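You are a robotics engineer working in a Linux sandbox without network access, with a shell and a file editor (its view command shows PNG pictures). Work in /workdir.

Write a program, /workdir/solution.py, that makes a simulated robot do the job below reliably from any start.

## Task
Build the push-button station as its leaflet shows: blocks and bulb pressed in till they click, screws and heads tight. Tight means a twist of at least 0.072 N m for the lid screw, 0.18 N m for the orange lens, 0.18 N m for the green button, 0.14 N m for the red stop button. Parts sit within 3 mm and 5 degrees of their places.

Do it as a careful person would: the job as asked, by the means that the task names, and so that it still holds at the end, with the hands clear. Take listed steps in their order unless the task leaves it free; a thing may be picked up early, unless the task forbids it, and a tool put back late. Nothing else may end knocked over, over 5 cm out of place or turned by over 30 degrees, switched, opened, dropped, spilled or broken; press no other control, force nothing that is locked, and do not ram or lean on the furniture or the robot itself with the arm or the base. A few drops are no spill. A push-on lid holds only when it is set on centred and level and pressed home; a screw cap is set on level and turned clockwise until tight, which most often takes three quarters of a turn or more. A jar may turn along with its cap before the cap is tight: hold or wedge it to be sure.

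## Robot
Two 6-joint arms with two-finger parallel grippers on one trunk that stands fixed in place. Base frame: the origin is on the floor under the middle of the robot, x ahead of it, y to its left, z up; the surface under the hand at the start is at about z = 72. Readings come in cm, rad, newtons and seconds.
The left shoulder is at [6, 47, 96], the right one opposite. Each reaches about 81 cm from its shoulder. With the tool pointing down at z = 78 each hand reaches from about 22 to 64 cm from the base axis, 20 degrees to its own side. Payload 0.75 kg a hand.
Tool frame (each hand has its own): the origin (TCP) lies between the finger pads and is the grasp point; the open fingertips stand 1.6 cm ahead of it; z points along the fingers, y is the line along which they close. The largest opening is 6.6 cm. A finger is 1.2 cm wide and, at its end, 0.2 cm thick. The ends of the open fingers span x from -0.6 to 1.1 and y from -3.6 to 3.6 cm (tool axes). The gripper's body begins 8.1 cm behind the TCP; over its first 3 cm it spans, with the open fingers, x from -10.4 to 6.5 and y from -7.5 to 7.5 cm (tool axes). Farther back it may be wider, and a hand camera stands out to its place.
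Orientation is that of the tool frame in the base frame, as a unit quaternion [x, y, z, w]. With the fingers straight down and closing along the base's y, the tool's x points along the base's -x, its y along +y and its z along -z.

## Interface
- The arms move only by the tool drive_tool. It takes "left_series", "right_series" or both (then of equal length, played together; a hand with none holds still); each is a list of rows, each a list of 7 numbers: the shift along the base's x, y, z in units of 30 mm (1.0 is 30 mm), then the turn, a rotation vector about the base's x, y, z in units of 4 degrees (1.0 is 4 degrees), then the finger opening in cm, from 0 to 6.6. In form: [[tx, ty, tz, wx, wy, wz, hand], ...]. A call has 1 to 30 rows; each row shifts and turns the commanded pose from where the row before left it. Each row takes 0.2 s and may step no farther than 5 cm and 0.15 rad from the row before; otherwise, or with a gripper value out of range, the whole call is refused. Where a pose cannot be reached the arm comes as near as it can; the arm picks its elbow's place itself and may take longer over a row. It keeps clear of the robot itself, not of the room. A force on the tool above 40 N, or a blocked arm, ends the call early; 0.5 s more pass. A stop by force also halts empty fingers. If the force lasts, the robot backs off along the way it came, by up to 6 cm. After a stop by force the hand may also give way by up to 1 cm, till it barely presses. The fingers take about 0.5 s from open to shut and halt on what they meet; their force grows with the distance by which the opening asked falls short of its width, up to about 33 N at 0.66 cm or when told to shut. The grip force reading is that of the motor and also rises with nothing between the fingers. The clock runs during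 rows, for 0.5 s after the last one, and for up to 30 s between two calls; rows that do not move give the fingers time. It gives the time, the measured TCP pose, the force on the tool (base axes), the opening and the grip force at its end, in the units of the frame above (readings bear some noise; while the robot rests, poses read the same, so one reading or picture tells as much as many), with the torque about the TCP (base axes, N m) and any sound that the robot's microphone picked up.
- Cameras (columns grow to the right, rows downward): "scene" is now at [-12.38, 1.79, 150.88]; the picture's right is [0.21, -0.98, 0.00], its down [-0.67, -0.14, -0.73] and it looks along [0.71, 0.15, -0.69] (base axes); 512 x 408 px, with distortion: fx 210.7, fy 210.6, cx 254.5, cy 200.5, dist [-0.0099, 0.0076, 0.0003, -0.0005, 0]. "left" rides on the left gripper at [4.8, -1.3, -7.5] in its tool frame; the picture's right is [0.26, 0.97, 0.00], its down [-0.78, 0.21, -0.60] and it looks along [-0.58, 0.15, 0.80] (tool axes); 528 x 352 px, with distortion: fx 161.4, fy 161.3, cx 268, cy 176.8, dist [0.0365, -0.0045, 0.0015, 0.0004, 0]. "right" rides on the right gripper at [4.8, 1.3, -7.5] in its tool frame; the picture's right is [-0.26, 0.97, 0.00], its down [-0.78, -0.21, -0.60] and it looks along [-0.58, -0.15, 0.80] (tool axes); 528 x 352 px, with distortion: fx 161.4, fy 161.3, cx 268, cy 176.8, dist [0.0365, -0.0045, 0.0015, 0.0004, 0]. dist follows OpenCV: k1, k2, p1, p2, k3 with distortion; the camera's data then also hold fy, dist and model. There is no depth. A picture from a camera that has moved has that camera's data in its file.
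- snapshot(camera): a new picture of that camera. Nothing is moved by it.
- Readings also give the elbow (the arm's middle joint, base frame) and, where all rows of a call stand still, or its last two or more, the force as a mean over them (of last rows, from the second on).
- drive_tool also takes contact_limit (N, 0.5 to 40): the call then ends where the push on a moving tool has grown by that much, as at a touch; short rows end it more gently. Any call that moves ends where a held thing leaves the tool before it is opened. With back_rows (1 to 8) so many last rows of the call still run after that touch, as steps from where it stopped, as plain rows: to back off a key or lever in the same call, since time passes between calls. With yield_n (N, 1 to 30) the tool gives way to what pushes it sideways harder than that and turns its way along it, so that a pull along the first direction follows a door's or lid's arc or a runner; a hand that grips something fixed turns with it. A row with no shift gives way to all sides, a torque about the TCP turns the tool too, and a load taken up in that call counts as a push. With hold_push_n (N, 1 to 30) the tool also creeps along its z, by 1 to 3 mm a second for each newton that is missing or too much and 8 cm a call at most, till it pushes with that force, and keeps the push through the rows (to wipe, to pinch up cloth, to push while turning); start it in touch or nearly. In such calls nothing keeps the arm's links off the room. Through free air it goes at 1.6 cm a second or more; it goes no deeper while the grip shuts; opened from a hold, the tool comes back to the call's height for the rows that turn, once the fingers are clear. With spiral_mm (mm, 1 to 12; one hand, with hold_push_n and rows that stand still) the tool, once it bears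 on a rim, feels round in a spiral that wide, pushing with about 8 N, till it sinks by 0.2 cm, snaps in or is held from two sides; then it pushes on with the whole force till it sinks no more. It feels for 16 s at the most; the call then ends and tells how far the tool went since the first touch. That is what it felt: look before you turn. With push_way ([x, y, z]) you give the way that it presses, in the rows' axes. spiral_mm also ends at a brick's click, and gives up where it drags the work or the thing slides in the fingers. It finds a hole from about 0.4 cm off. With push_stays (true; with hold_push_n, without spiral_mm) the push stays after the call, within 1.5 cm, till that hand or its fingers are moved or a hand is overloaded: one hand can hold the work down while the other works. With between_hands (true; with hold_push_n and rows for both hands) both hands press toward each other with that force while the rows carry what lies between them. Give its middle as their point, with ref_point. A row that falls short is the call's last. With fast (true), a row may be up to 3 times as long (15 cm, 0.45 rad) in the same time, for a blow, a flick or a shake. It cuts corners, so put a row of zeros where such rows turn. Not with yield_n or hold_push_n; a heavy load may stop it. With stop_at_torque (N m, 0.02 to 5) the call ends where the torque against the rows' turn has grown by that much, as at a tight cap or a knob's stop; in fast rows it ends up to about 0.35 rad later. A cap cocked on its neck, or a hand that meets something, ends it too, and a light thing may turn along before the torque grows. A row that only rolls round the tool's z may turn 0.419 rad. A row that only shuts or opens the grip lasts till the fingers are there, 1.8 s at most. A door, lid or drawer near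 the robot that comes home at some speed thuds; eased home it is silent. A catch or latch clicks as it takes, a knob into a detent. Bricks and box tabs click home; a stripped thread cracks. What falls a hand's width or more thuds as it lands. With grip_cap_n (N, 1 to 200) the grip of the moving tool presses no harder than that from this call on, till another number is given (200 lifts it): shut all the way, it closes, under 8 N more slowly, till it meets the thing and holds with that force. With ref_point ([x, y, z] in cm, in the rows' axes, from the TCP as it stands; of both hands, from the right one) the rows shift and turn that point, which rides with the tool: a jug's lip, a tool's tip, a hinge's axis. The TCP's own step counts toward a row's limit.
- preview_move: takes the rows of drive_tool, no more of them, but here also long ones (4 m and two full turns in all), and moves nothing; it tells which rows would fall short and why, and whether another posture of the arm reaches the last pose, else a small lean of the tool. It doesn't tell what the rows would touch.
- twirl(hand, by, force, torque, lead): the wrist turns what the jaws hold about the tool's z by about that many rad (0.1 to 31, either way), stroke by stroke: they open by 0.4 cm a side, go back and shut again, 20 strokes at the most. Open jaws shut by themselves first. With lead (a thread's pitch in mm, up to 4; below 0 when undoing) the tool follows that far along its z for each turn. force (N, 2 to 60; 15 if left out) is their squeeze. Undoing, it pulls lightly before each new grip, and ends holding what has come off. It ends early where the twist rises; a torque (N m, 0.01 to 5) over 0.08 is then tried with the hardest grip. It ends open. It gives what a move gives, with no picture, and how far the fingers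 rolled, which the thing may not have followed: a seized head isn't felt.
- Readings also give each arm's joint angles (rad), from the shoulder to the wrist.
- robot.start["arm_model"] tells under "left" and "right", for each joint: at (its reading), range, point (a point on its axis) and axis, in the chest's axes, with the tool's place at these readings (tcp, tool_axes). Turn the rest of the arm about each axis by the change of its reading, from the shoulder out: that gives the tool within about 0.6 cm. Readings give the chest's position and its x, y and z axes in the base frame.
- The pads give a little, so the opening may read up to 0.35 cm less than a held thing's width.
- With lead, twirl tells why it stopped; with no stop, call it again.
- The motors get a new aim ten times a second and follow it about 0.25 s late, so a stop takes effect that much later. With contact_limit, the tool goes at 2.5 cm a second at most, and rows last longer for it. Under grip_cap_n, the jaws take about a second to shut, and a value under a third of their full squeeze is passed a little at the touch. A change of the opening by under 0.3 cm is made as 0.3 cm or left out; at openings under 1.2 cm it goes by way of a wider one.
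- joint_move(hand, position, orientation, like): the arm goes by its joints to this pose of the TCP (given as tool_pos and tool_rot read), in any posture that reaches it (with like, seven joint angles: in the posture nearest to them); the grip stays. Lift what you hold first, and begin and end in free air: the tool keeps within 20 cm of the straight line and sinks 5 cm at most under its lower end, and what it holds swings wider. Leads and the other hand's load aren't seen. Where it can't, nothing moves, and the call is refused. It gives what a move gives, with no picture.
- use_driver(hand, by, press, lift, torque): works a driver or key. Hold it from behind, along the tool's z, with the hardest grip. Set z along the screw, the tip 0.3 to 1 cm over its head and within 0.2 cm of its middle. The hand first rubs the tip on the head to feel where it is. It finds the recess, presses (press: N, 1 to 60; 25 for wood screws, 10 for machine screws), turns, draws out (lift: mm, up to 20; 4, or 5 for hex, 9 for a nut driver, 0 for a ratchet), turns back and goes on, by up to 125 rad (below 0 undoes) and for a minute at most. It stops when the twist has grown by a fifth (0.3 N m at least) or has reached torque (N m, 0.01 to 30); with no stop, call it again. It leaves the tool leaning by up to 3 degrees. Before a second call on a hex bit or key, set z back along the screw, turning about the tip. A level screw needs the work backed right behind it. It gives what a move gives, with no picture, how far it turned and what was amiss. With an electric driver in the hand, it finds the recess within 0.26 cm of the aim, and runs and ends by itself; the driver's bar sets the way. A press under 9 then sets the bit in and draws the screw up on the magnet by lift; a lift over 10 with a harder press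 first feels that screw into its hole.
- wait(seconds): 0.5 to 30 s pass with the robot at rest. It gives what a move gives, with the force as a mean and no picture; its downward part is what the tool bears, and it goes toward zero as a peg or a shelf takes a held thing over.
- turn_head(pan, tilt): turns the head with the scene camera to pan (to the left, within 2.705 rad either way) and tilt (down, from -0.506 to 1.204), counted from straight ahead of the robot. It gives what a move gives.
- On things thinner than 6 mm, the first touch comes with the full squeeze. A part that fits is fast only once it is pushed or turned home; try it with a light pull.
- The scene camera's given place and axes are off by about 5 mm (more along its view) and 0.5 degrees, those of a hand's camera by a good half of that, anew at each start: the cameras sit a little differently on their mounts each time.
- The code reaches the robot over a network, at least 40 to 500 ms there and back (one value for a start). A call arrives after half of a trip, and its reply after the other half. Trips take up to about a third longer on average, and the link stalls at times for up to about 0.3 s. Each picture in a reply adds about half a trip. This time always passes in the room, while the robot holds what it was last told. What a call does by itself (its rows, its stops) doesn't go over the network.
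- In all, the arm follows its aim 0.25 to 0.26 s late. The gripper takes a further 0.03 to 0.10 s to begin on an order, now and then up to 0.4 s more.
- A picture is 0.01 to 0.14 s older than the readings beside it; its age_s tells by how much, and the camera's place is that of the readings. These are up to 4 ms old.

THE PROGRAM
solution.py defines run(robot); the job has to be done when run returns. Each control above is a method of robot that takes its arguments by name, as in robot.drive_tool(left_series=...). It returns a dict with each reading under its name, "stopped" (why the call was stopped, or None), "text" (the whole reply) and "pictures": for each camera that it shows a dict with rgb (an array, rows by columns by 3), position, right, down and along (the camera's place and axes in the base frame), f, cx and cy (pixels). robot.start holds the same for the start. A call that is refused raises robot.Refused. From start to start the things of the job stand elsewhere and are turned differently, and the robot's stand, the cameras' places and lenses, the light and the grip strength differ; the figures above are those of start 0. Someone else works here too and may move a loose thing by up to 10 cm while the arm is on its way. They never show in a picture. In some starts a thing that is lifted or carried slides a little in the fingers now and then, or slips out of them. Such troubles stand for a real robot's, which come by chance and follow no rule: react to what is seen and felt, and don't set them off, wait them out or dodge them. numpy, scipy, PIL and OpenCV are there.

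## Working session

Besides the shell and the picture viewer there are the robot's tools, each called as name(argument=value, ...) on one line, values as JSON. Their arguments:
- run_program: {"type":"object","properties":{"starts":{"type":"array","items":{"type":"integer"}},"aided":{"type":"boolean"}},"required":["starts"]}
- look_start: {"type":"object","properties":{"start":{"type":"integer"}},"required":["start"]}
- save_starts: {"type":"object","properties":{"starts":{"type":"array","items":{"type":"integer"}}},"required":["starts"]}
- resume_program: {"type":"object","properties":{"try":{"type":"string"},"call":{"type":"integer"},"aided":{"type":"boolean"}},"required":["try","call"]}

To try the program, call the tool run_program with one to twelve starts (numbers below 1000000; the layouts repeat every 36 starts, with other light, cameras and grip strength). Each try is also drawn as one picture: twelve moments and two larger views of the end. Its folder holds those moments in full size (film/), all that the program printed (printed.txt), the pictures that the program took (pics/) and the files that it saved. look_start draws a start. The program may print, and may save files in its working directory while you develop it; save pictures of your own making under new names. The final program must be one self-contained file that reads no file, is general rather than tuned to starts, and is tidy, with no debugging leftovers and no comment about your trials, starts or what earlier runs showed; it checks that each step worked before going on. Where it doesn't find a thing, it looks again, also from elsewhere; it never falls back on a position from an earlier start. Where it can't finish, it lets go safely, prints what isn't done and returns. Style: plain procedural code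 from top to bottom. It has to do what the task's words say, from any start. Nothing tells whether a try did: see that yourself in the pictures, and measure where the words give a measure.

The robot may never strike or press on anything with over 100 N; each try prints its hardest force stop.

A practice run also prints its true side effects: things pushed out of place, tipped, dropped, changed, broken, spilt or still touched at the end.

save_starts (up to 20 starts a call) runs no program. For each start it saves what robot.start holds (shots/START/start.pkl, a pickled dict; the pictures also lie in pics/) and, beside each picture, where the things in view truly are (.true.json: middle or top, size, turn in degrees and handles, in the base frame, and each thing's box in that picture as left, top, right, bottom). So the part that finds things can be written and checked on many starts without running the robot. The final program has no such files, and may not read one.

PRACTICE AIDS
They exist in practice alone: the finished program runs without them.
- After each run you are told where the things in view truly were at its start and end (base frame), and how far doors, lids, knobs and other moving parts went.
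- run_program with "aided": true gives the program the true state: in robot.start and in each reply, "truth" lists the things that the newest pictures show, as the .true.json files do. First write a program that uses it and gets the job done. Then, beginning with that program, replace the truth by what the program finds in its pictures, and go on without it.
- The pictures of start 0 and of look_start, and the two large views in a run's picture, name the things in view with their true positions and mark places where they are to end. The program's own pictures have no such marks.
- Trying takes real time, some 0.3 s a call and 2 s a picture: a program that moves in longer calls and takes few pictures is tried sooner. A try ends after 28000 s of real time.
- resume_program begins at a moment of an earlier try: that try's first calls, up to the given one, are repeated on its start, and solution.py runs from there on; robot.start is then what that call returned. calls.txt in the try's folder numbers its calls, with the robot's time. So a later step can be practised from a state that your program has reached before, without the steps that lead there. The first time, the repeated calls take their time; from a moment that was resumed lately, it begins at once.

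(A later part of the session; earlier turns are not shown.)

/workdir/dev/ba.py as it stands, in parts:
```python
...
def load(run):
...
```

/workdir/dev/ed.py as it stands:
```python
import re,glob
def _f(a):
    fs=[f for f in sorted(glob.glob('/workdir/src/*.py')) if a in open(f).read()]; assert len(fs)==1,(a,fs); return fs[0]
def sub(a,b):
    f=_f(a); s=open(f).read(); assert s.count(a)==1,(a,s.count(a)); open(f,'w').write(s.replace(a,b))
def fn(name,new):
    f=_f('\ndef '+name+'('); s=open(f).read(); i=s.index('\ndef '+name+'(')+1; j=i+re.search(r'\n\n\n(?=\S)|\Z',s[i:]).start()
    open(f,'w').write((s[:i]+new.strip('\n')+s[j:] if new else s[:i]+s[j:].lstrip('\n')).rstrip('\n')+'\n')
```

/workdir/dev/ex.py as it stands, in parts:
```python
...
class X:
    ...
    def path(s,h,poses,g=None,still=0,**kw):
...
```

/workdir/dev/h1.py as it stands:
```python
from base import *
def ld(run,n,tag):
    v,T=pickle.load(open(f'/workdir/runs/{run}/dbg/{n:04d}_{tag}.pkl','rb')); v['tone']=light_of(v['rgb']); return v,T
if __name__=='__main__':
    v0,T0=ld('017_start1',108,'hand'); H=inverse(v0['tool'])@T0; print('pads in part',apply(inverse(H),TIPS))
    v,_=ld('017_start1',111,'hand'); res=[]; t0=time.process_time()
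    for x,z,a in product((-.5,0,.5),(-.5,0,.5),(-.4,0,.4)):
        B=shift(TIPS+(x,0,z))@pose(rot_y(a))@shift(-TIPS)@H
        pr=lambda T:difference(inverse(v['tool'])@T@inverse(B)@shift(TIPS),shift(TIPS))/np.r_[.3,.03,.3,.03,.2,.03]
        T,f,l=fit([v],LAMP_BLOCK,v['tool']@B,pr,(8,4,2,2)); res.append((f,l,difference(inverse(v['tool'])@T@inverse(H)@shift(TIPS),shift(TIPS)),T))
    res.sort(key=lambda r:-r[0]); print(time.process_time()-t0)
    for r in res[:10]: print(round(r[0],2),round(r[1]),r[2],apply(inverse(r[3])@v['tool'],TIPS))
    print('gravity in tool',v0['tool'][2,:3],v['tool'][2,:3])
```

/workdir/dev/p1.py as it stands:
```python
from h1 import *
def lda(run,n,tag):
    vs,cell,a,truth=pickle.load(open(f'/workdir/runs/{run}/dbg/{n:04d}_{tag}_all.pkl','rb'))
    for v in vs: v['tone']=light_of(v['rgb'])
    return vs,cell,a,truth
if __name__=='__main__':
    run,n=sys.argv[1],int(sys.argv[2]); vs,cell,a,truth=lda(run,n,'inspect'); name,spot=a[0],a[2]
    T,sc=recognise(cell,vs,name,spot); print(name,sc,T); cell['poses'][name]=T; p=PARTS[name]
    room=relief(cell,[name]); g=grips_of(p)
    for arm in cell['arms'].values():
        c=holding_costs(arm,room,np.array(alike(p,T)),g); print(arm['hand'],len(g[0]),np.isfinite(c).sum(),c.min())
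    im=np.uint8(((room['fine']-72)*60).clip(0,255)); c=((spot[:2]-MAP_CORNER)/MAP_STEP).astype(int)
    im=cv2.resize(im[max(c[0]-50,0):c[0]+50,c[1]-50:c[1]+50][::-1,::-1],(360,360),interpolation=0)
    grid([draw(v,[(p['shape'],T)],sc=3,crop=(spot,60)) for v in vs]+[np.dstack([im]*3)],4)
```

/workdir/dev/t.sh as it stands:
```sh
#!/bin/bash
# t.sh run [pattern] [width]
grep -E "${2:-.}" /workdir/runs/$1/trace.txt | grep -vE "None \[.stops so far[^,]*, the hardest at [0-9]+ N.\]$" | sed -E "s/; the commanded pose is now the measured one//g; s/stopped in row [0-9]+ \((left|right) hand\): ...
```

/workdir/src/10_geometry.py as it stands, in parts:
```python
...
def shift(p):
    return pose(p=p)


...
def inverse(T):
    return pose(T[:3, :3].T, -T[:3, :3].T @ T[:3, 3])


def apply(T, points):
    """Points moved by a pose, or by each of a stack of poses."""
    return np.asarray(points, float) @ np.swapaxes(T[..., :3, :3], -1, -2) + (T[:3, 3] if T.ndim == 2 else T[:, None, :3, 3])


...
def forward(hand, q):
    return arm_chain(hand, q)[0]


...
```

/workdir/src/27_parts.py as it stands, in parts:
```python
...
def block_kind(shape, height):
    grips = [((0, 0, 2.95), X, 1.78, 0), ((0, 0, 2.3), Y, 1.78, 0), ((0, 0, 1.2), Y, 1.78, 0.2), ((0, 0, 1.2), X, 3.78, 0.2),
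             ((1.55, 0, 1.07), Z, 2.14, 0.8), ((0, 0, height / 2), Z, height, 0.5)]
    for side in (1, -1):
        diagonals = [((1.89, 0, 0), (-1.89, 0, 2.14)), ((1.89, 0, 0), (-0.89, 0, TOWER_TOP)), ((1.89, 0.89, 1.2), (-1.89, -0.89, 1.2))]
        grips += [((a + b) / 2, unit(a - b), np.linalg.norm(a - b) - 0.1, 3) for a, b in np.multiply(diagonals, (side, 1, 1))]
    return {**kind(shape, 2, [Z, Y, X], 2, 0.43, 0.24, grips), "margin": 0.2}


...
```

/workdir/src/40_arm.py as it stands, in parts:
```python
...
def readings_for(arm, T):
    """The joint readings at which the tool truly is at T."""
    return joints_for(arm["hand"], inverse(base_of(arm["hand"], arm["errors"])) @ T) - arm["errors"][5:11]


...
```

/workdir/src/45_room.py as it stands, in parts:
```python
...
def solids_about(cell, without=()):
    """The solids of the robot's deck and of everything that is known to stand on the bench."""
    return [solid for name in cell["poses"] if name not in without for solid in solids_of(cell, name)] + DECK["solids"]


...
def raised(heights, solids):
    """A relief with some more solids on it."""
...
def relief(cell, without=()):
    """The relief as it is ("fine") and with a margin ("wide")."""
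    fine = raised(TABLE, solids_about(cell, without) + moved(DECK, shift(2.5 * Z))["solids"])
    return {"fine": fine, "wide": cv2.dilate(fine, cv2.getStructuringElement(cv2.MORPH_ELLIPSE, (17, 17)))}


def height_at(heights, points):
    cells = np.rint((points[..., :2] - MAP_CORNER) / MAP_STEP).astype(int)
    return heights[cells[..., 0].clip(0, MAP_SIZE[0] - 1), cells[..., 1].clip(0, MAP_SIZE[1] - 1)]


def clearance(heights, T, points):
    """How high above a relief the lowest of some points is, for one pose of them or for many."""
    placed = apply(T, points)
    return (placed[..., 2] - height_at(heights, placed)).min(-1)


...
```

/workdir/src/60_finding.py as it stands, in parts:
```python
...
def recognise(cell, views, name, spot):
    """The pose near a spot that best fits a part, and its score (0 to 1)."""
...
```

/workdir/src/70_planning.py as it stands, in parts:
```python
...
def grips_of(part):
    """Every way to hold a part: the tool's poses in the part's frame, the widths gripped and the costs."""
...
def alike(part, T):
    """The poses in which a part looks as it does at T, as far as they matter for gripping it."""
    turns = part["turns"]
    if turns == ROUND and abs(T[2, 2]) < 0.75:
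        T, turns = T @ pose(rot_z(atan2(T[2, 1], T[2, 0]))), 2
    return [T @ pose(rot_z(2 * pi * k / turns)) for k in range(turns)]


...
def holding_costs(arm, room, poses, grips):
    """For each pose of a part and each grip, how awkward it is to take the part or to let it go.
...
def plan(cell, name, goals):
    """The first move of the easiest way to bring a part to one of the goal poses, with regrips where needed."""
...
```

```bash
cd /workdir/dev && for f in p2 p3 p4; do echo "== $f"; cat $f.py; done; ls ../shots | wc -l; ls ../shots/0; ls ../runs | tail -30 | tr '\n' ' '; ls ../040_start2; du -sh ../runs; df -h /workdir | tail -1
```

```text
== p2
from p1 import *
run=sys.argv[1]; ims=[]
for n in sys.argv[2:]:
    vs,cell,a,truth=lda(run,int(n),'inspect'); name,spot=a[0],a[2]; p=PARTS[name]
    T,sc=recognise(cell,vs,name,spot); print(n,name,sc,spot)
    for v in vs:
        ims.append(draw(v,[] if T is None else [(p['shape'],T)],sc=2,crop=(spot,60)))
    for v in vs:
        t=tints(cell,v); ims.append(draw({**v,'rgb':np.dstack([t[p['colour']],t['steel']//2,t['open']//3])},[],sc=2,crop=(spot,60)))
grid(ims,6)
== p3
from p1 import *
ims=[]
for run,n,tag in [('025_start13',137,'inspect'),('025_start13',177,'check')]:
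    vs,cell,a,truth=lda(run,n,tag); _,T=ld(run,n,tag)
    for v in vs:
        ims.append(draw(v,[(PLATE,T)] if len(sys.argv)>1 else [],sc=5,crop=(apply(T,(-.6,0,.3)),37),gamma=.55))
    v,T=ld(run,147 if tag=='inspect' else 154,'hand'); ims.append(draw(v,[(PLATE,T)] if len(sys.argv)>1 else [],sc=4,crop=(apply(T,(-.6,0,.3)),46),gamma=.55))
print(truth['red legend plate'])
grid(ims,4)
== p4
from dim import *
from p1 import lda
def mk(x0,x1,w,h,ro,ri,t,xb):
    rim, bore = circle(0, 0, ro, 40), circle(0, 0, ri, 40)
    ring = [hull([(*line[k - j], z) for line in (rim, bore) for j in (0, 2, 4) for z in (0, t)]) for k in range(0, 40, 4)]
    smooth=lambda s:{**s,'edges':s['edges'][np.abs(s['edges'][:,5])<.5]*np.r_[np.ones(12),0,1]}
    return join(box((x0, x1), (-w, w), (0, h), 0.2), filler((x1, xb), (-w, w), (0, t)), *ring,
                smooth(prism(rim,(0,t))), smooth(prism(bore[::-1],(0,t))),
                *[marking([(xb, 1.05 * side), (xb, w * side), (x1, w * side)], t, 0.2, False) for side in (1, -1)])
sets=close_sets('red plate')+close_sets('white plate')+close_sets('black plate')
for s in sets:
    if s[1][2,2]>.999: s[2]=near_pose(s[1],(.2,.2,.04),(.3,.3,5))
print(len(sets),np.round([fit(s[0],PLATE,s[1],s[2])[1] for s in sets],2))
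p=refine(mk,[-2.9,-1.8,1.53,.85,1.57,1.14,.18,-1.19],sets,iters=8)
print(np.round([fit(s[0],mk(*p),s[1],s[2])[1] for s in sets],2))
grid([draw(s[0][k],[(mk(*p),s[1])],sc=3,crop=(apply(s[1],(-.6,0,.3)),40)) for s in sets[::2] for k in (0,2)],6)
40
pics
start.pkl
029_start0 030_start0 031_start0 032_start0 033_start0 034_start0 034_start12 034_start34 034_start9 035_start12 035_start15 035_start17 035_start22 035_start29 035_start9 036_start11 036_start12 036_start21 036_start3 036_start31 036_start9 037_start31 038_start31 039_start31 040_start19 040_start2 040_start24 040_start26 040_start28 040_start5 5.8G	../runs
/dev/vda        252G  7.4G   74G  10% /ls: cannot access '../040_start2': No such file or directory
```

```bash
cd /workdir && cat src/50_survey.py
```

```text
# ---------------------------------------------------------------- survey and calibration

def pointing(hand, place, tilt, swing=0.0, roll=0.0):
    """A tool pose whose fingers lean by tilt, away from the shoulder and then swung aside (degrees)."""
    x, y = (np.asarray(place) - shoulder(hand))[:2]
    swing = radians(swing) * SIDE[hand]
    return pose(rot_z(atan2(y, x) + swing) @ rot_y(-radians(tilt)) @ DOWN @ rot_z(swing + radians(roll) * SIDE[hand]), place)


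def viewpoint(cell, arm, spot, ahead, tilt=0.0, swing=0.0, roll=0.0):
    """A tool pose that points at a spot from a distance; it leans or stands back as far as reach and room ask."""
    room, cloud = relief(cell)["wide"], np.vstack([finger_points(6.6), BODY_POINTS])
    for _ in range(60):
        T = pointing(arm["hand"], spot, tilt, swing, roll) @ shift(-ahead * Z)
        q = readings_for(arm, T)
        if q[2] < 0.6 or q[1] > 1.15:
            tilt, swing, ahead = min(tilt + 3, 50), 0.9 * swing, ahead + (tilt == 50)
        elif q[4] < 0.35:
            tilt -= 3
        elif clearance(room, T, cloud) < 1.5:
            ahead += 1
        else:
            break
    return T


def park(cell, arm):
    T = pointing(arm["hand"], (38, 46 * SIDE[arm["hand"]], 100), 10)
    if np.linalg.norm(difference(T, tool_pose(arm))[:3]) > 6:
        travel(cell, arm, T)


def other_arm(cell, arm):
    return next(other for other in cell["arms"].values() if other is not arm)


def make_way(cell, arm):
    park(cell, other_arm(cell, arm))


def find_case(view):
    """Roughly where a view from the head shows the case's grey base amid the board's wood."""
    xs, ys = np.meshgrid(np.arange(15, 85, 0.5), np.arange(-45, 45, 0.5), indexing="ij")
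    ground = sample(view["rgb"].astype(np.float32), project(view, np.stack([xs, ys, 0 * xs + 74.5], -1))[0]) + 8
    warmth = np.log(ground[..., 0] / ground[..., 2])
    wood = np.where(warmth > np.median(warmth[warmth > 0.3]) + 0.35, 0.25, warmth.clip(0.15, 0.5))
    guesses = []
    for yaw in np.radians(np.arange(-30, 31, 10)):
        grid = np.abs(np.stack(np.meshgrid(*[np.arange(-16, 16.1, 0.5)] * 2, indexing="ij"), -1) @ rot_z(yaw)[:2, :2])
        inside, around = (grid < (5.5, 11.5)).all(-1), (grid < (8, 14.5)).all(-1)
        around &= ~inside
        score = cv2.filter2D(wood, -1, (around / around.sum() - inside / inside.sum()).astype(np.float32))
        guesses.append((score.max(), standing(xs.flat[score.argmax()], ys.flat[score.argmax()], BOARD_TOP, yaw)))
    return max(guesses, key=lambda guess: guess[0])[1]


def find_leaflet(view, board):
    """Roughly where a view from the head shows the bright leaflet behind the board."""
    edges = LEAFLET["edges"][::2]
    inward = unit(np.cross(edges[:, 6:9], edges[:, 3:6]))
    poses = np.array([board @ standing(x, y, TABLE - BOARD_TOP, radians(yaw))
                      for x, y, yaw in product(range(18, 38), range(-26, 27), range(-24, 25, 4))])
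    brightness = view["rgb"].min(2).astype(np.float32)
    inside, outside = (sample(brightness, project(view, apply(poses, edges[:, :3] + k * inward))[0]) for k in (0.8, -0.8))
    return poses[(inside - outside).clip(-30, 60).mean(1).argmax()]


def find_station(cell):
    """Rough places of the case, the board and the leaflet, from the head's camera."""
    poses = cell["poses"]
    for tilt in (0.9, 1.05, 0.75):
        take_readings(cell, cell["robot"].turn_head(pan=0.0, tilt=tilt))
        view = view_of(cell["robot"].snapshot(camera="scene")["pictures"]["scene"])
        guesses = [find_case(view)] + [poses[name] for name in poses if name == "case"]
        case, case_found, _ = best_fit([fit([view], station_shape(cell), T, lying_near(T, 1, 5), (4, 3, 2)) for T in guesses])
        guesses = [case @ shift(-4 * X)] + [poses[name] for name in poses if name == "board"]
        board, board_found, _ = best_fit([fit([view], BOARD, T, lying_near(T, 2, 5), (8, 4, 2)) for T in guesses])
        if case_found > 0.3 and board_found > 0.3:
            poses.update(board=levelled(board, BOARD_TOP), leaflet=find_leaflet(view, board))
            move_station(cell, case)
            return
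    raise Setback("the case was not found")


def lying_near(T, shift_sd, turn_sd):
    return near_pose(T, (shift_sd, shift_sd, 0.01), (0.05, 0.05, turn_sd))


def survey_poses(cell, arm):
    """Poses from which a hand sees its side of the bench."""
    side, board = SIDE[arm["hand"]], cell["poses"]["board"]
    stops = [(-12, 38, 20, 0, 0, 0), (2, 40, 20, 0, 0, 60), (15, 35, 20, 10, 0, -20), (15, 20, 19, 10, 0, -30),
             (13, 4, 19, 20, 0, -40), (0, 20, 19, 0, 0, 40), (-13, 20, 19, 0, 0, -30), (-13, 2, 19, 0, 0, -50)]
    return [viewpoint(cell, arm, apply(board, (x, y * side, 0)), *rest) for x, y, *rest in stops]


def calibration_poses(cell, arm):
    """Poses from which a hand sees the case, with its wrist bent and rolled in many ways."""
    side, case = SIDE[arm["hand"]], cell["poses"]["case"]
    stops = [(-7, -4, 11, 35, -60, -60), (-7, 8, 9, 0, 0, -150), (3, 7, 10, 35, 70, -70), (5, -4, 10, 40, 0, 0),
             (-1, 1, 10, 20, 0, 80), (-12, 14, 10, -20, 0, 150)]
    return [viewpoint(cell, arm, apply(case, (x, y * side, 4)), *rest) for x, y, *rest in stops]


def close_poses(cell, arm, spot, without=()):
    """Poses from which a hand sees a spot from near by and from three sides, as free from other things as can be."""
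    others, choices = solids_about(cell, without), []
    for turn in (0, 45, -45, 90, -90):
        poses = [viewpoint(cell, arm, spot, 6, tilt, swing - turn, turn - swing) for tilt, swing in ((15, 70), (0, 0), (15, -70))]
        eyes = [(T @ MOUNT[arm["hand"]])[:3, 3] for T in poses]
        choices.append((sum(hidden(eye, spot + np.array([X, -X, Y, -Y]) + 0.6 * Z, others).sum() for eye in eyes), poses))
        if not choices[-1][0]:
            break
    return min(choices, key=lambda choice: choice[0])[1]


def look_from(cell, arm, poses):
    make_way(cell, arm)
    views = []
    for T in poses:
        travel(cell, arm, T, 6.6)
        views.append(photograph(cell, arm))
    return views


def camera_offset(hand, views):
    """How the camera sits on its mount, from the outline of the open fingers in the mean of several pictures."""
    view = {**views[0], "tone": np.mean([v["tone"] for v in views], axis=0), "camera": MOUNT[hand], "solids": []}
    outline = moved({**fingers(view["gap"]), "solids": []}, inverse(MOUNT[hand]))
    starts = [shift((x, y, z)) @ MOUNT[hand] for x in (-0.3, 0.3) for y in (-0.3, 0.3) for z in (-0.7, 0, 0.7)]
    fits = [fit([view], outline, T, near_pose(MOUNT[hand], 0.5, 0.2), (24, 12, 5, 2)) for T in starts]
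    T = best_fit(fits)[0]
    return difference(MOUNT[hand] @ inverse(T) @ MOUNT[hand], MOUNT[hand])


def locate_camera(view, scene):
    """The pose of a camera that may be some degrees off, from the edges of the scene; and the share found."""
    camera = view["camera"]
    seen = moved(scene, inverse(camera))
    turns = [(0, 0, 0), (1, 1, 1), (1, -1, -1), (-1, 1, -1), (-1, -1, 1)]
    fits = [fit([view], seen, camera @ pose(rot(0.04 * np.array(turn))), near_pose(camera, 1, 5), (14, 8, 4, 2))
            for turn in turns]
    T, found, _ = best_fit(fits)
    return camera @ inverse(T) @ camera, found


def camera_slopes(view, errors):
    """How the camera of a view is nudged by each of its arm's errors."""
    here = camera_at(view["hand"], errors, view["q"])
    return np.stack([difference(camera_at(view["hand"], errors + 1e-5 * axis, view["q"]), here) / 1e-5
                     for axis in np.eye(17)], axis=1)


def calibrate(cell, arm, views):
    """Finds an arm's errors from its pictures of the board and the case."""
    hand, poses = arm["hand"], cell["poses"]
    expected, spread = np.r_[np.zeros(11), camera_offset(hand, views)], np.r_[ERROR_SPREAD[:11], [1e-4] * 6]
    scene = join(moved(BOARD, poses["board"]), moved(station_shape(cell), poses["case"]))
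    located = [(view, *locate_camera(place_view(view, expected), scene)) for view in views]
    trust = 1 / np.r_[[0.15] * 3, [0.006] * 3]
    slopes = np.array([camera_slopes(view, expected) * trust[:, None] for view in views])
    misses = np.array([difference(camera, view["camera"]) * trust for view, camera, _ in located])
    weights = quality = np.array([found ** 4 for _, _, found in located]) / 0.6 ** 4
    for _ in range(8):
        normal = np.einsum("n,nij,nik->jk", weights, slopes, slopes) + np.diag(spread ** -2.0)
        change = np.linalg.solve(normal, np.einsum("n,nij,ni->j", weights, slopes, misses))
        weights = quality / (1 + ((misses - slopes @ change) ** 2).mean(1))
    arm["errors"] = expected + change


def adjust_together(cell, views):
    """Refines both arms' errors and the places of board and case on all edges. Returns the lesser share found."""
    spread = np.r_[ERROR_SPREAD[:11], ERROR_SPREAD[:11], [0.7, 0.7, 0.03] * 2]
    columns = {"left": slice(0, 11), "right": slice(11, 22), "board": slice(22, 25), "case": slice(25, 28)}
    arms, poses, shapes = cell["arms"], cell["poses"], {"board": BOARD, "case": station_shape(cell)}
    for reach in (5, 3, 2, 2):
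        evidence = []
        for view in views:
            errors = arms[view["hand"]]["errors"]
            by_errors = camera_slopes(place_view(view, errors), errors)[:, :11]
            for name, shape in shapes.items():
                slopes, *rest = edge_evidence(view, shape, poses[name], reach)
                lever = np.cross(poses[name][:3, 3] - view["camera"][:3, 3], slopes[:, :3])
                wide = np.zeros((len(slopes), len(spread)))
                wide[:, columns[view["hand"]]] = -np.c_[slopes[:, :3], slopes[:, 3:] + lever] @ by_errors
                wide[:, columns[name]] = slopes[:, [0, 1, 5]]
                evidence.append((wide, *rest))
        known = np.r_[arms["left"]["errors"][:11], arms["right"]["errors"][:11], np.zeros(6)] / spread
        step = best_step(evidence, 3 * known, np.diag(3 / spread), reach)[0]
        for hand, arm in arms.items():
            arm["errors"][:11] += step[columns[hand]]
        for name in shapes:
            poses[name] = nudge(poses[name], np.insert(step[columns[name]], 2, [0, 0, 0]))
    move_station(cell, poses["case"])
    for view in views:
        place_view(view, arms[view["hand"]]["errors"])
    return min(edges_found(views, shape, poses[name]) for name, shape in shapes.items())


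def survey(cell):
    """Looks over the whole bench with both hands, to calibrate them and to place the station. Returns the pictures."""
    arms, poses = cell["arms"].values(), cell["poses"]
    for arm in arms:
        park(cell, arm)
    for afresh in ("case" not in poses, True, True):
        if afresh:
            find_station(cell)
        views = []
        for arm in arms:
            own = look_from(cell, arm, survey_poses(cell, arm) + calibration_poses(cell, arm))
            if afresh:
                calibrate(cell, arm, own)
            park(cell, arm)
            views += own
        found = adjust_together(cell, views)
        debug("survey", cell, found, dump=views)
        if found > 0.4:
            poses["leaflet"] = fit(views, LEAFLET, poses["leaflet"], lying_near(poses["leaflet"], 1, 3), (12, 6, 3))[0]
            return views
    raise Setback("the arms could not be calibrated")
```

```bash
cd /workdir/dev && python - <<'EOF'
from base import *
for x in (1.55,1.65,1.7,1.75,1.8):
    p={**LAMP,'grips':[((x,0,1.07),Z,2.14,0.8)]}
    print(x,len(grips_of(p)[0]), len(grips_of({**p,'margin':-1})[0]))
EOF
cat > q1.py <<'EOF'
from base import *
import re
seen=set()
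for run in sorted(glob.glob('/workdir/runs/0[2-4]*_start*'))[::-1]:
    st=int(run.split('start')[-1])
    if not os.path.exists(run+'/trace.txt'): continue
    for l in open(run+'/trace.txt'):
        m=re.match(r'\[(\d+) \d+s\] CHECKPOINT fit the (.*) cpu',l)
        if not m or (st,m[2]) in seen: continue
        f=f'{run}/ck/{m[1]}.pkl'
        if not os.path.exists(f): continue
        cell=pickle.load(open(f,'rb')); name=m[2]
        if name not in cell['poses'] or name not in PARTS: continue
        for a in cell['arms'].values(): a['shunned']=[]
        cell.setdefault('lanes',[])
        seen.add((st,name)); part=PARTS[name]
        try: c=plan(cell,name,[cell['poses']['case']@shift(part['place'])@shift((1.4 if name in SCREWS else .5*part['proud'])*Z)])['cost']
        except Setback: c=99
        except Exception as e: continue
        print(os.path.basename(run),name,'%.2f'%c,flush=True)
EOF
(timeout 500 python q1.py > /tmp/q_new.txt &  SRC=/tmp/src_038 timeout 500 python q1.py > /tmp/q_old.txt; wait); wc -l /tmp/q_*.txt; paste /tmp/q_new.txt <(awk '{print $NF}' /tmp/q_old.txt) | awk '$(NF-1)-$NF>0.4 || $(NF-1)>6'
```

```text
1.55 10 46
1.65 28 68
1.7 36 72
1.75 46 76
1.8 64 78
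  91 /tmp/q_new.txt
  91 /tmp/q_old.txt
 182 total
040_start28 green switch block 8.66	8.66
040_start19 red switch block 6.28	5.95
036_start3 left screw 99.00	99.00
035_start29 left screw 7.61	7.61
035_start17 left screw 99.00	99.00
034_start9 bulb 99.00	3.41
034_start34 red switch block 5.73	4.89
034_start12 green switch block 99.00	6.96
```

```bash
cd /workdir/dev && python - <<'EOF'
from ed import *
sub("((1.55, 0, 1.07), Z, 2.14, 0.8)","((1.75, 0, 1.07), Z, 2.14, 0.8)")
EOF
cat > q2.py <<'EOF'
from base import *
import re
def ck(run,name):
    run='/workdir/runs/'+run
    for l in open(run+'/trace.txt'):
        m=re.match(r'\[(\d+) \d+s\] CHECKPOINT fit the (.*) cpu',l)
        if m and m[2]==name:
            cell=pickle.load(open(f'{run}/ck/{m[1]}.pkl','rb'))
            for a in cell['arms'].values(): a['shunned']=[]
            return cell
if __name__=='__main__':
  for run,name in [('034_start9','bulb'),('034_start12','green switch block'),('036_start3','left screw'),('035_start17','left screw')]:
    cell=ck(run,name); p=PARTS[name]; T=cell['poses'][name]; room=relief(cell,[name]); g=grips_of(p)
    print(run,name,T[:3,3],T[:3,2],apply(inverse(cell['poses']['board']),T[:3,3]),apply(inverse(cell['poses']['leaflet']),T[:3,3]))
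    for arm in cell['arms'].values():
        c=holding_costs(arm,room,np.array(alike(p,T)),g); print(' ',arm['hand'],len(g[0]),np.isfinite(c).sum(),c.min())
    try: print(plan(cell,name,[cell['poses']['case']@shift(p['place'])@shift((1.4 if name in SCREWS else .5*p['proud'])*Z)])['cost'])
    except Setback as e: print(e)
EOF
python q2.py; echo; SRC=/tmp/src_038 python q2.py; diff /tmp/src_038/45_room.py ../src/45_room.py;  diff /tmp/src_038/70_planning.py ../src/70_planning.py
```

```text
034_start9 bulb [26.234  2.906 73.503] [ 0.313 -0.95  -0.   ] [-15.294  -2.04    0.605] [-38.607   6.366   1.526]
  left 144 0 inf
  right 144 0 inf
there is no way to take the bulb to its place
034_start12 green switch block [69.771 20.17  73.394] [ 0.369  0.922 -0.115] [18.231 25.335  0.467] [-0.306 39.106  1.385]
  left 1522 0 inf
  right 1522 0 inf
there is no way to take the green switch block to its place
036_start3 left screw [ 45.1   -14.231  73.134] [0.259 0.964 0.055] [ -1.285 -18.759   0.234] [-28.124 -17.787   1.262]
  left 288 0 inf
  right 288 0 inf
there is no way to take the left screw to its place
035_start17 left screw [67.965 24.045 72.23 ] [0.941 0.335 0.055] [26.455 29.853 -0.673] [ 2.371 21.776  0.21 ]
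  left 288 0 inf
  right 288 0 inf
there is no way to take the left screw to its place

034_start9 bulb [26.234  2.906 73.503] [ 0.313 -0.95  -0.   ] [-15.294  -2.04    0.605] [-38.607   6.366   1.526]
  left 144 8 1.530235091844037
  right 144 20 1.5211970055141133
3.407894508527535
034_start12 green switch block [69.771 20.17  73.394] [ 0.369  0.922 -0.115] [18.231 25.335  0.467] [-0.306 39.106  1.385]
  left 1532 1 0.8438534691177653
  right 1532 0 inf
6.957936860721284
036_start3 left screw [ 45.1   -14.231  73.134] [0.259 0.964 0.055] [ -1.285 -18.759   0.234] [-28.124 -17.787   1.262]
  left 288 0 inf
  right 288 0 inf
there is no way to take the left screw to its place
035_start17 left screw [67.965 24.045 72.23 ] [0.941 0.335 0.055] [26.455 29.853 -0.673] [ 2.371 21.776  0.21 ]
  left 288 0 inf
  right 288 0 inf
there is no way to take the left screw to its place
6c6
<                        + [(x, y, -20) for x in (-5, 5) for y in (-4, 4)])
---
>                        + list(product((-10.4, 6.5), (-7.5, 0, 7.5), [-11.1])) + list(product((-5, 5), (-4, 4), [-20])))
48c48
<     fine = raised(TABLE, solids_about(cell, without))
---
>     fine = raised(TABLE, solids_about(cell, without) + moved(DECK, shift(2.5 * Z))["solids"])
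7c7,8
<         points = finger_points(width + 0.15)
---
>         points = np.array([finger_points(width + 0.15), finger_points(width + 0.8)])
>         margins = [[0], [part.get("margin", -1)]]
13c14
<             if not any(((placed @ planes[:, :3].T + planes[:, 3]).max(1) < 0).any() for _, planes in part["shape"]["solids"]):
---
>             if not any(((placed @ planes[:, :3].T + planes[:, 3]).max(2) < margins).any() for _, planes in part["shape"]["solids"]):
35c36,39
<     """For each pose of a part and each grip, how awkward it is to take the part or to let it go."""
---
>     """For each pose of a part and each grip, how awkward it is to take the part or to let it go.
> 
>     Poses in which the step has already met a setback count as more awkward.
>     """
47a52
>         cost += sum(0.6 * (np.abs(T - shunned)[:, :3] < (0.3, 0.3, 0.3, 6)).all((1, 2)) for shunned in arm["shunned"])
```

```bash
cd /workdir && dev/t.sh 040_start2 "SETBACK|REFUSED|PLAN|CHECKPOINT|body" 260 | tail -22; grep -l "robot's body\|robot itself" runs/*/trace.txt; grep -h "robot's body" runs/*/trace.txt | cut -c1-250 | head; dev/t.sh 034_start9 "SETBACK|PLAN|CHECKPOINT" | head -20
```

```text
[0 0s] CHECKPOINT fit the white lamp block cpu 0 real 0
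[72 137s] PLAN white lamp block left True 1.465 1.78 [-.784 .005 -.621] [-.003 -.643 -.766]
[91 172s] SETBACK the left arm stopped: the force on the tool passed its limit at 41 N (the readings are from after the stop)
[112 210s] PLAN white lamp block left True .035 1.78 [.002 .005 -1.] [. . -1.]
[144 252s] CHECKPOINT fit the green switch block cpu 12 real 423
[150 264s] PLAN green switch block left False 3.208 3.78 [.151 -.069 -.986] [.123 .123 -.985]
[179 305s] PLAN green switch block left True 1.153 1.78 [-.534 -.544 -.648] [-.004 -.643 -.766]
[217 363s] CHECKPOINT fit the red switch block cpu 16 real 646
[223 376s] PLAN red switch block right False 3.335 1.78 [.556 .32 -.767] [.766 -. -.643]
[239 410s] ["right hand out of reach, approached as far as the arm can: row 2 (row 2: the arm would meet the robot's body; short by .6 cm and .0 rad)", 'stops so far: 1, the hardest at 41 N']
[239 410s] SETBACK the right arm stopped: out of reach
[243 413s] ["right hand out of reach, approached as far as the arm can: row 2 (row 2: the arm would meet the robot's body; short by 2.2 cm and .017 rad)", 'stops so far: 1, the hardest at 41 N']
[243 413s] SETBACK the right arm stopped: out of reach
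[247 417s] ["right hand out of reach, approached as far as the arm can: row 2 (row 2: the arm would meet the robot's body; short by 1.0 cm and .0 rad)", 'stops so far: 1, the hardest at 41 N']
[247 417s] SETBACK the right arm stopped: out of reach
[251 420s] ["right hand out of reach, approached as far as the arm can: row 3 (row 3: the arm would meet the robot's body; short by .5 cm and .0 rad)", 'stops so far: 1, the hardest at 41 N']
[251 420s] SETBACK the right arm stopped: out of reach
[255 424s] ["right hand out of reach, approached as far as the arm can: row 3 (row 3: the arm would meet the robot's body; short by .8 cm and .0 rad)", 'stops so far: 1, the hardest at 41 N']
[255 424s] SETBACK the right arm stopped: out of reach
[255 424s] CHECKPOINT end cpu 19 real 759
runs/040_start2/trace.txt
[239 410s] NOTE drive_tool None ["right hand out of reach, approached as far as the arm can: row 2 (row 2: the arm would meet the robot's body; short by 0.6 cm and 0.0 rad)", 'stops so far: 1, the hardest at 41 N']
[243 413s] NOTE drive_tool None ["right hand out of reach, approached as far as the arm can: row 2 (row 2: the arm would meet the robot's body; short by 2.2 cm and 0.017 rad)", 'stops so far: 1, the hardest at 41 N']
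[247 417s] NOTE drive_tool None ["right hand out of reach, approached as far as the arm can: row 2 (row 2: the arm would meet the robot's body; short by 1.0 cm and 0.0 rad)", 'stops so far: 1, the hardest at 41 N']
[251 420s] NOTE drive_tool None ["right hand out of reach, approached as far as the arm can: row 3 (row 3: the arm would meet the robot's body; short by 0.5 cm and 0.0 rad)", 'stops so far: 1, the hardest at 41 N']
[255 424s] NOTE drive_tool None ["right hand out of reach, approached as far as the arm can: row 3 (row 3: the arm would meet the robot's body; short by 0.8 cm and 0.0 rad)", 'stops so far: 1, the hardest at 41 N']
[0 0s] CHECKPOINT fit the white lamp block cpu 1 real 0
[72 155s] PLAN white lamp block left True 1.399 1.78 [.146 -.621 -.77] [-.002 -.766 -.643]
[110 224s] CHECKPOINT fit the green switch block cpu 24 real 198
[116 238s] PLAN green switch block left False 3.334 3.78 [-.016 -.251 -.968] [.242 .242 -.94]
[147 287s] PLAN green switch block left True 1.149 1.78 [-.539 -.537 -.648] [-.002 -.643 -.766]
[183 346s] CHECKPOINT fit the red switch block cpu 31 real 312
[189 359s] PLAN red switch block left True 2.023 1.78 [.428 -.478 -.767] [-.002 -.766 -.643]
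[225 426s] CHECKPOINT fit the bulb cpu 37 real 393
[231 439s] PLAN bulb right True 3.346 1.18 [-.163 .473 -.866] [.002 .866 -.5]
[288 544s] CHECKPOINT fit the lid cpu 42 real 570
[295 562s] PLAN lid left True .072 2.18 [.013 -.173 -.985] [-.002 -.174 -.985]
[343 648s] SETBACK the lid does not sit in its place
[351 664s] PLAN lid left True .086 2.18 [.003 -.173 -.985] [-. -.174 -.985]
[400 754s] CHECKPOINT clear the case's way cpu 52 real 818
[467 897s] PLAN red stop button right True .001 3.76 [-.001 -. -1.] [-. . -1.]
[493 940s] PLAN orange lens right True .044 2.96 [-.173 .002 -.985] [-.168 -.045 -.985]
[522 990s] PLAN green button right True .039 3.0 [-.17 -.034 -.985] [-.15 -.087 -.985]
[543 1024s] CHECKPOINT pull the case near cpu 72 real 995
[569 1063s] CHECKPOINT slide the case to the right cpu 72 real 1057
[600 1107s] SETBACK the case did not slide to its place
```

```bash
cd /workdir/dev && cat > q3.py <<'EOF'
from q2 import *
OLD=BODY_POINTS[BODY_POINTS[:,2]!=-11.1]
def rooms(cell,name):
    fine = raised(TABLE, solids_about(cell, [name]))
    return {"fine": fine, "wide": cv2.dilate(fine, cv2.getStructuringElement(cv2.MORPH_ELLIPSE, (17, 17)))}
for run,name in [('034_start9','bulb'),('040_start2','red switch block'),('034_start12','green switch block')]:
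    cell=ck(run,name); p=PARTS[name]; T0=cell['poses'][name]; room=rooms(cell,name); g=grips_of({**p,'margin':-1}); P=np.array(alike(p,T0))
    print(run,name,T0[:3,3])
    for arm in cell['arms'].values():
        c=holding_costs(arm,room,P,g); print(' ',arm['hand'],np.isfinite(c).sum()); seen=[]
        for k in np.argsort(c,axis=None)[:400]:
            i,j=np.unravel_index(k,c.shape)
            if not np.isfinite(c[i,j]): break
            T=P[i]@g[0][j]
            if run=='040_start2' and T[:3,2]@(.556,.32,-.767)<.999: continue
            if any(np.allclose(T[:3,:3],S,atol=.01) for S in seen): continue
            seen.append(T[:3,:3]); pl=apply(T,BODY_POINTS); w=(pl[:,2]-height_at(room['wide'],pl)).argmin()
            print('   ',T[:3,2],T[:3,0],'w %.2f cost %.2f old %.2f new %.2f fine %.2f'%(g[1][j],c[i,j],clearance(room['wide'],T,OLD),clearance(room['wide'],T,BODY_POINTS),clearance(room['fine'],T,BODY_POINTS)),pl[w],BODY_POINTS[w])
EOF
python q3.py
```

```text
034_start9 bulb [26.234  2.906 73.503]
  left 8
    [-0.  0. -1.] [-0.313  0.95   0.   ] w 1.18 cost 1.53 old -0.48 new -0.48 fine -0.48 [20.368 -3.261 82.922] [-1.95 -7.5  -8.1 ]
    [-0.054  0.165 -0.985] [-0.308  0.935  0.174] w 1.18 cost 1.68 old -0.53 new -0.53 fine 0.45 [20.001 -2.148 82.874] [ 0.867 -7.5   -8.1  ]
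    [-0.107  0.325 -0.94 ] [-0.294  0.892  0.342] w 1.18 cost 3.22 old -0.86 new -0.86 fine 1.07 [20.505 -3.677 82.54 ] [ 0.867 -7.5   -8.1  ]
  right 20
    [-0.107  0.325 -0.94 ] [ 0.294 -0.892 -0.342] w 1.18 cost 1.52 old -0.27 new -0.27 fine 1.66 [19.999 -2.139 83.13 ] [-1.95  7.5  -8.1 ]
    [-0.  0. -1.] [ 0.313 -0.95  -0.   ] w 1.18 cost 1.53 old -0.48 new -0.48 fine -0.48 [19.829 -1.624 82.922] [ 0.867  7.5   -8.1  ]
    [-0.  0. -1.] [-0.313  0.95   0.   ] w 1.18 cost 1.59 old -0.48 new -0.48 fine -0.48 [20.368 -3.261 82.922] [-1.95 -7.5  -8.1 ]
    [-0.054  0.165 -0.985] [-0.308  0.935  0.174] w 1.18 cost 1.73 old -0.53 new -0.53 fine 0.45 [20.001 -2.148 82.874] [ 0.867 -7.5   -8.1  ]
    [-0.156  0.475 -0.866] [-0.271  0.822  0.5  ] w 1.18 cost 1.85 old -0.06 new -0.06 fine 0.52 [20.22  -2.812 83.341] [ 3.683 -7.5   -8.1  ]
    [-0.054  0.165 -0.985] [ 0.308 -0.935 -0.174] w 1.18 cost 2.12 old -0.72 new -0.72 fine 0.26 [20.338 -3.17  82.684] [ 0.867  7.5   -8.1  ]
    [-0.156  0.475 -0.866] [ 0.271 -0.822 -0.5  ] w 1.18 cost 2.56 old -0.61 new -0.61 fine 2.21 [20.516 -3.712 82.794] [-1.95  7.5  -8.1 ]
    [-0.107  0.325 -0.94 ] [-0.294  0.892  0.342] w 1.18 cost 2.84 old -0.86 new -0.86 fine 1.07 [20.505 -3.677 82.54 ] [ 0.867 -7.5   -8.1  ]
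040_start2 red switch block [57.776  1.536 73.746]
  left 30
  right 28
    [ 0.556  0.322 -0.766] [-0.664 -0.382 -0.642] w 1.78 cost 0.95 old 0.26 new 0.26 fine 0.26 [43.632 -1.439 77.005] [ 6.5  4.5 -8.1]
034_start12 green switch block [69.771 20.17  73.394]
  left 0
  right 0
```

```bash
cd /workdir/dev && cat > q4.py <<'EOF'
from p1 import *
vs,cell,a,truth=lda('040_start2',223,'inspect'); name=a[0]
for arm in cell['arms'].values(): arm['shunned']=[]
cell['poses'][name]=recognise(cell,vs,name,a[2])[0]; p=PARTS[name]
m=plan(cell,name,[cell['poses']['case']@shift(p['place'])@shift(.5*p['proud']*Z)])
T=m['to']@m['grip']; print(m['cost'],m['arm']['hand'],T, m['arm']['errors'])
B=np.array([(x,y,z) for x in (-10.4,6.5) for y in (-7.5,7.5) for z in (-8.1,-11.1)]+[(0,0,-20)])
print(apply(T,B)); print('as read'); print(apply(forward(m['arm']['hand'],readings_for(m['arm'],T)),B))
EOF
SRC=/tmp/src_038 python q4.py; python q4.py | head -5; cd ..; dev/t.sh 040_start2 . 200 | sed -n '/^\[223/,/^\[243/p' | head -20; sed -n '232,241p' runs/040_start2/calls.txt | cut -c1-200
```

```text
3.334714981571953 right [[  0.643  -0.      0.766  33.783]
 [  0.     -1.     -0.    -16.   ]
 [  0.766   0.     -0.643  76.293]
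 [  0.      0.      0.      1.   ]] [-0.022  0.02   0.034 -0.001  0.004  0.004 -0.005  0.005 -0.028  0.009 -0.032 -0.094 -0.19   0.084 -0.001  0.     0.   ]
[[ 20.893  -8.5    73.533]
 [ 18.595  -8.5    75.461]
 [ 20.893 -23.5    73.533]
 [ 18.595 -23.5    75.461]
 [ 31.756  -8.5    86.479]
 [ 29.458  -8.5    88.408]
 [ 31.756 -23.5    86.479]
 [ 29.458 -23.5    88.408]
 [ 18.462 -16.     89.149]]
as read
[[ 21.274  -8.081  73.684]
 [ 19.003  -8.036  75.644]
 [ 20.561 -23.056  73.201]
 [ 18.29  -23.011  75.162]
 [ 32.291  -9.016  86.465]
 [ 30.02   -8.972  88.425]
 [ 31.578 -23.992  85.983]
 [ 29.307 -23.947  87.943]
 [ 18.691 -15.966  89.084]]
3.6944386681818866 right [[  0.      1.     -0.     35.   ]
 [  0.643   0.      0.766 -17.217]
 [  0.766  -0.     -0.643  76.443]
 [  0.      0.      0.      1.   ]] [-0.022  0.02   0.034 -0.001  0.004  0.004 -0.005  0.005 -0.028  0.009 -0.032 -0.094 -0.19   0.084 -0.001  0.     0.   ]
[[ 27.5   -30.107  73.683]
[223 376s] inspect red switch block .6 [56.139 .591 73.747]
[223 376s] PLAN red switch block right False 3.335 1.78 [.556 .32 -.767] [.766 -. -.643]
[226 388s] hover .783 [.018 -.033 -.023 .003 -.002 -.001]
[234 401s] grip 1.7 1.78 [.081 .011 .106 .003 -.005 .015]
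[236 402s] hand .589 [-.175 -.014 .045 -.011 .003 -.007] 1.7
[238 408s] hand .725 [-.062 -.014 .11 .007 -.006 -.004] 1.7
[239 410s] ["right hand out of reach, approached as far as the arm can: row 2 (row 2: the arm would meet the robot's body; short by .6 cm and .0 rad)", 'stops so far: 1, the hardest at 41 N']
[239 410s] SETBACK the right arm stopped: out of reach
[241 411s] hand .747 [.009 -.014 -.016 .008 . .024] 1.7
[243 413s] ["right hand out of reach, approached as far as the arm can: row 2 (row 2: the arm would meet the robot's body; short by 2.2 cm and .017 rad)", 'stops so far: 1, the hardest at 41 N']
232 399.1 s drive_tool
233 400.1 s drive_tool
234 401.0 s drive_tool
235 402.2 s drive_tool
236 402.3 s snapshot
237 408.5 s drive_tool
238 408.6 s snapshot
239 409.6 s drive_tool
240 411.2 s drive_tool
241 411.3 s snapshot
```

```bash
cd /workdir/dev && diff /tmp/src_038/27_parts.py ../src/27_parts.py; cd ..; dev/t.sh 036_start12 "SETBACK|PLAN|CHECKPOINT|grip " | head -20;  dev/t.sh 035_start12 "SETBACK|PLAN|CHECKPOINT|grip " | head -14; ls runs/036_start12/dbg | grep inspect_all | head
```

```text
20,21c20,21
<     grips = [((0, 0, 2.8), X, 1.78, 0), ((0, 0, 2.3), Y, 1.78, 0), ((0, 0, 1.2), Y, 1.78, 0.2), ((0, 0, 1.2), X, 3.78, 0.2),
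<              ((1.55, 0, 1.07), Z, 2.14, 0.8), ((0, 0, height / 2), Z, height, 0.5)]
---
>     grips = [((0, 0, 2.95), X, 1.78, 0), ((0, 0, 2.3), Y, 1.78, 0), ((0, 0, 1.2), Y, 1.78, 0.2), ((0, 0, 1.2), X, 3.78, 0.2),
>              ((1.75, 0, 1.07), Z, 2.14, 0.8), ((0, 0, height / 2), Z, height, 0.5)]
25c25
<     return kind(shape, 2, [Z, Y, X], 2, 0.43, 0.24, grips)
---
>     return {**kind(shape, 2, [Z, Y, X], 2, 0.43, 0.24, grips), "margin": 0.2}
62c62
< SCREWS = ["right screw", "left screw"]
---
> SCREWS, PLATES = ["right screw", "left screw"], ["black plate", "white plate", "red plate"]
66c66
< # For the heads: the twist that is asked for, the height of the fingertips over the foot, and the width there.
---
> # For what is screwed in: the twist that is asked for, the height of the fingertips over the foot, and the width there.
68c68
< SCREW_TWIST = 0.072
---
> THREADS = {**HEADS, **dict.fromkeys(SCREWS, (0.072, 3.72, 0.86))}
[0 0s] CHECKPOINT fit the lid cpu 1 real 0
[72 160s] PLAN lid right True .652 2.18 [.64 -.004 -.768] [.643 -.002 -.766]
[85 185s] grip 2.07 2.18 [.051 .174 .091 .013 -.014 .006]
[111 226s] CHECKPOINT clear the case's way cpu 15 real 204
[178 379s] PLAN white lamp block left True 1.428 3.78 [.414 .488 -.769] [.663 .383 -.643]
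[186 394s] grip 3.7 3.78 [-.002 -.099 .034 -.004 -.004 .003]
[205 433s] PLAN red stop button right True .0 3.76 [-.001 -. -1.] [-. . -1.]
[213 448s] grip 3.63 3.76 [-.071 -.152 -.109 .003 -.005 .001]
[231 478s] PLAN green button right True .028 3.0 [.001 .001 -1.] [-. . -1.]
[240 496s] grip 2.9 3.0 [-.039 -.128 -.014 .001 -.005 .005]
[250 513s] CHECKPOINT pull the case near cpu 30 real 439
[267 538s] casegrip right .09 5.8 [.002 .342 -.94] [-.265 -.351 -.112 .004 -.007 -.01]
[274 553s] CHECKPOINT slide the case to the right cpu 31 real 528
[292 578s] casegrip right .026 5.8 [.01 .178 -.984] [-.264 -.373 -.043 .002 -. -.009]
[298 590s] CHECKPOINT fit the right screw cpu 31 real 598
[304 604s] PLAN right screw right True .0 .86 [-.002 -.001 -1.] [. . -1.]
[312 618s] grip .78 .86 [-.119 .078 -.087 .001 -.005 -.001]
[348 669s] CHECKPOINT fit the left screw cpu 33 real 694
[354 683s] PLAN left screw right True .0 .86 [. -.003 -1.] [. . -1.]
[362 697s] grip .78 .86 [.057 -.021 -.009 .002 -.009 -.002]
[0 0s] CHECKPOINT fit the lid cpu 1 real 0
[72 173s] PLAN lid right True .654 2.18 [.643 -.005 -.766] [.643 -.002 -.766]
[83 192s] grip 2.05 2.18 [.298 .163 .064 .006 -.013 .003]
[105 226s] CHECKPOINT clear the case's way cpu 27 real 215
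[172 377s] PLAN red stop button right True .0 3.76 [-. .001 -1.] [-. . -1.]
[181 394s] grip 3.61 3.76 [.047 .086 .047 .005 -.004 -.003]
[200 425s] PLAN green button right True .025 3.0 [.001 -. -1.] [-. . -1.]
[209 443s] grip 2.85 3.0 [-.072 -.014 -.067 .001 -.002 -.001]
[292 630s] SETBACK the white plate was not found
[428 947s] SETBACK there is no way to take the white plate to its place
[624 1407s] SETBACK there is no way to take the white plate to its place
[627 1419s] CHECKPOINT end cpu 138 real 999
0072_inspect_all.pkl
0178_inspect_all.pkl
0205_inspect_all.pkl
0231_inspect_all.pkl
0304_inspect_all.pkl
0354_inspect_all.pkl
0429_inspect_all.pkl
1187_inspect_all.pkl
1336_inspect_all.pkl
```

```bash
cd /workdir; dev/t.sh 034_start12 "SETBACK|PLAN|CHECKPOINT|grip |inspect" | head -24; ls runs/034_start12/dbg | grep inspect_all | head
```

```text
[0 0s] CHECKPOINT fit the white lamp block cpu 1 real 0
[72 168s] inspect white lamp block .72 [44.739 8.165 73.693]
[72 168s] PLAN white lamp block left False 4.338 3.78 [-.003 -.002 -1.] [-. . -1.]
[80 187s] grip 3.73 3.78 [-.074 -.002 -.144 -.011 -.008 .001]
[96 211s] inspect white lamp block .66 [39.068 6.875 73.737]
[96 211s] PLAN white lamp block right True 2.3 1.78 [.621 .161 -.767] [.002 .766 -.643]
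[107 239s] grip 1.75 1.78 [-.16 -.088 -.174 .01 -.003 -.]
[150 320s] CHECKPOINT fit the green switch block cpu 26 real 281
[157 341s] inspect green switch block .622 [70.468 21.913 73.176]
[157 341s] PLAN green switch block left False 7.009 2.14 [.419 -.294 -.859] [.643 . -.766]
[169 366s] grip 2.09 2.14 [.114 -.033 .012 -.005 -.017 .007]
[187 396s] inspect green switch block .665 [38.986 6.987 73.893]
[187 396s] PLAN green switch block left False 2.949 3.78 [.008 -.764 -.645] [.621 .166 -.766]
[195 411s] grip 3.7 3.78 [.098 -.135 .056 -.005 -.004 .001]
[212 446s] inspect green switch block .605 [39.097 6.863 74.755]
[212 446s] PLAN green switch block right True .654 1.78 [-.158 .625 -.765] [.643 -.004 -.766]
[222 469s] grip 1.7 1.78 [-.021 .008 -.029 .007 -.008 .005]
[265 547s] CHECKPOINT fit the red switch block cpu 36 real 499
[272 567s] inspect red switch block .628 [67.255 25.971 73.749]
[272 567s] PLAN red switch block left False 4.181 3.78 [.277 -.2 -.94] [.089 -.33 -.94]
[282 592s] grip 3.68 3.78 [-.019 -.071 .09 -.008 -.019 .001]
[297 618s] inspect red switch block .574 [38.978 7.103 73.756]
[297 618s] PLAN red switch block right True 1.229 1.78 [.613 .19 -.767] [.005 .766 -.643]
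[307 644s] grip 1.68 1.78 [.037 -.002 .012 .009 -.006 .004]
0072_inspect_all.pkl
0096_inspect_all.pkl
0157_inspect_all.pkl
0187_inspect_all.pkl
0212_inspect_all.pkl
0272_inspect_all.pkl
0297_inspect_all.pkl
0337_inspect_all.pkl
0396_inspect_all.pkl
0502_inspect_all.pkl
```

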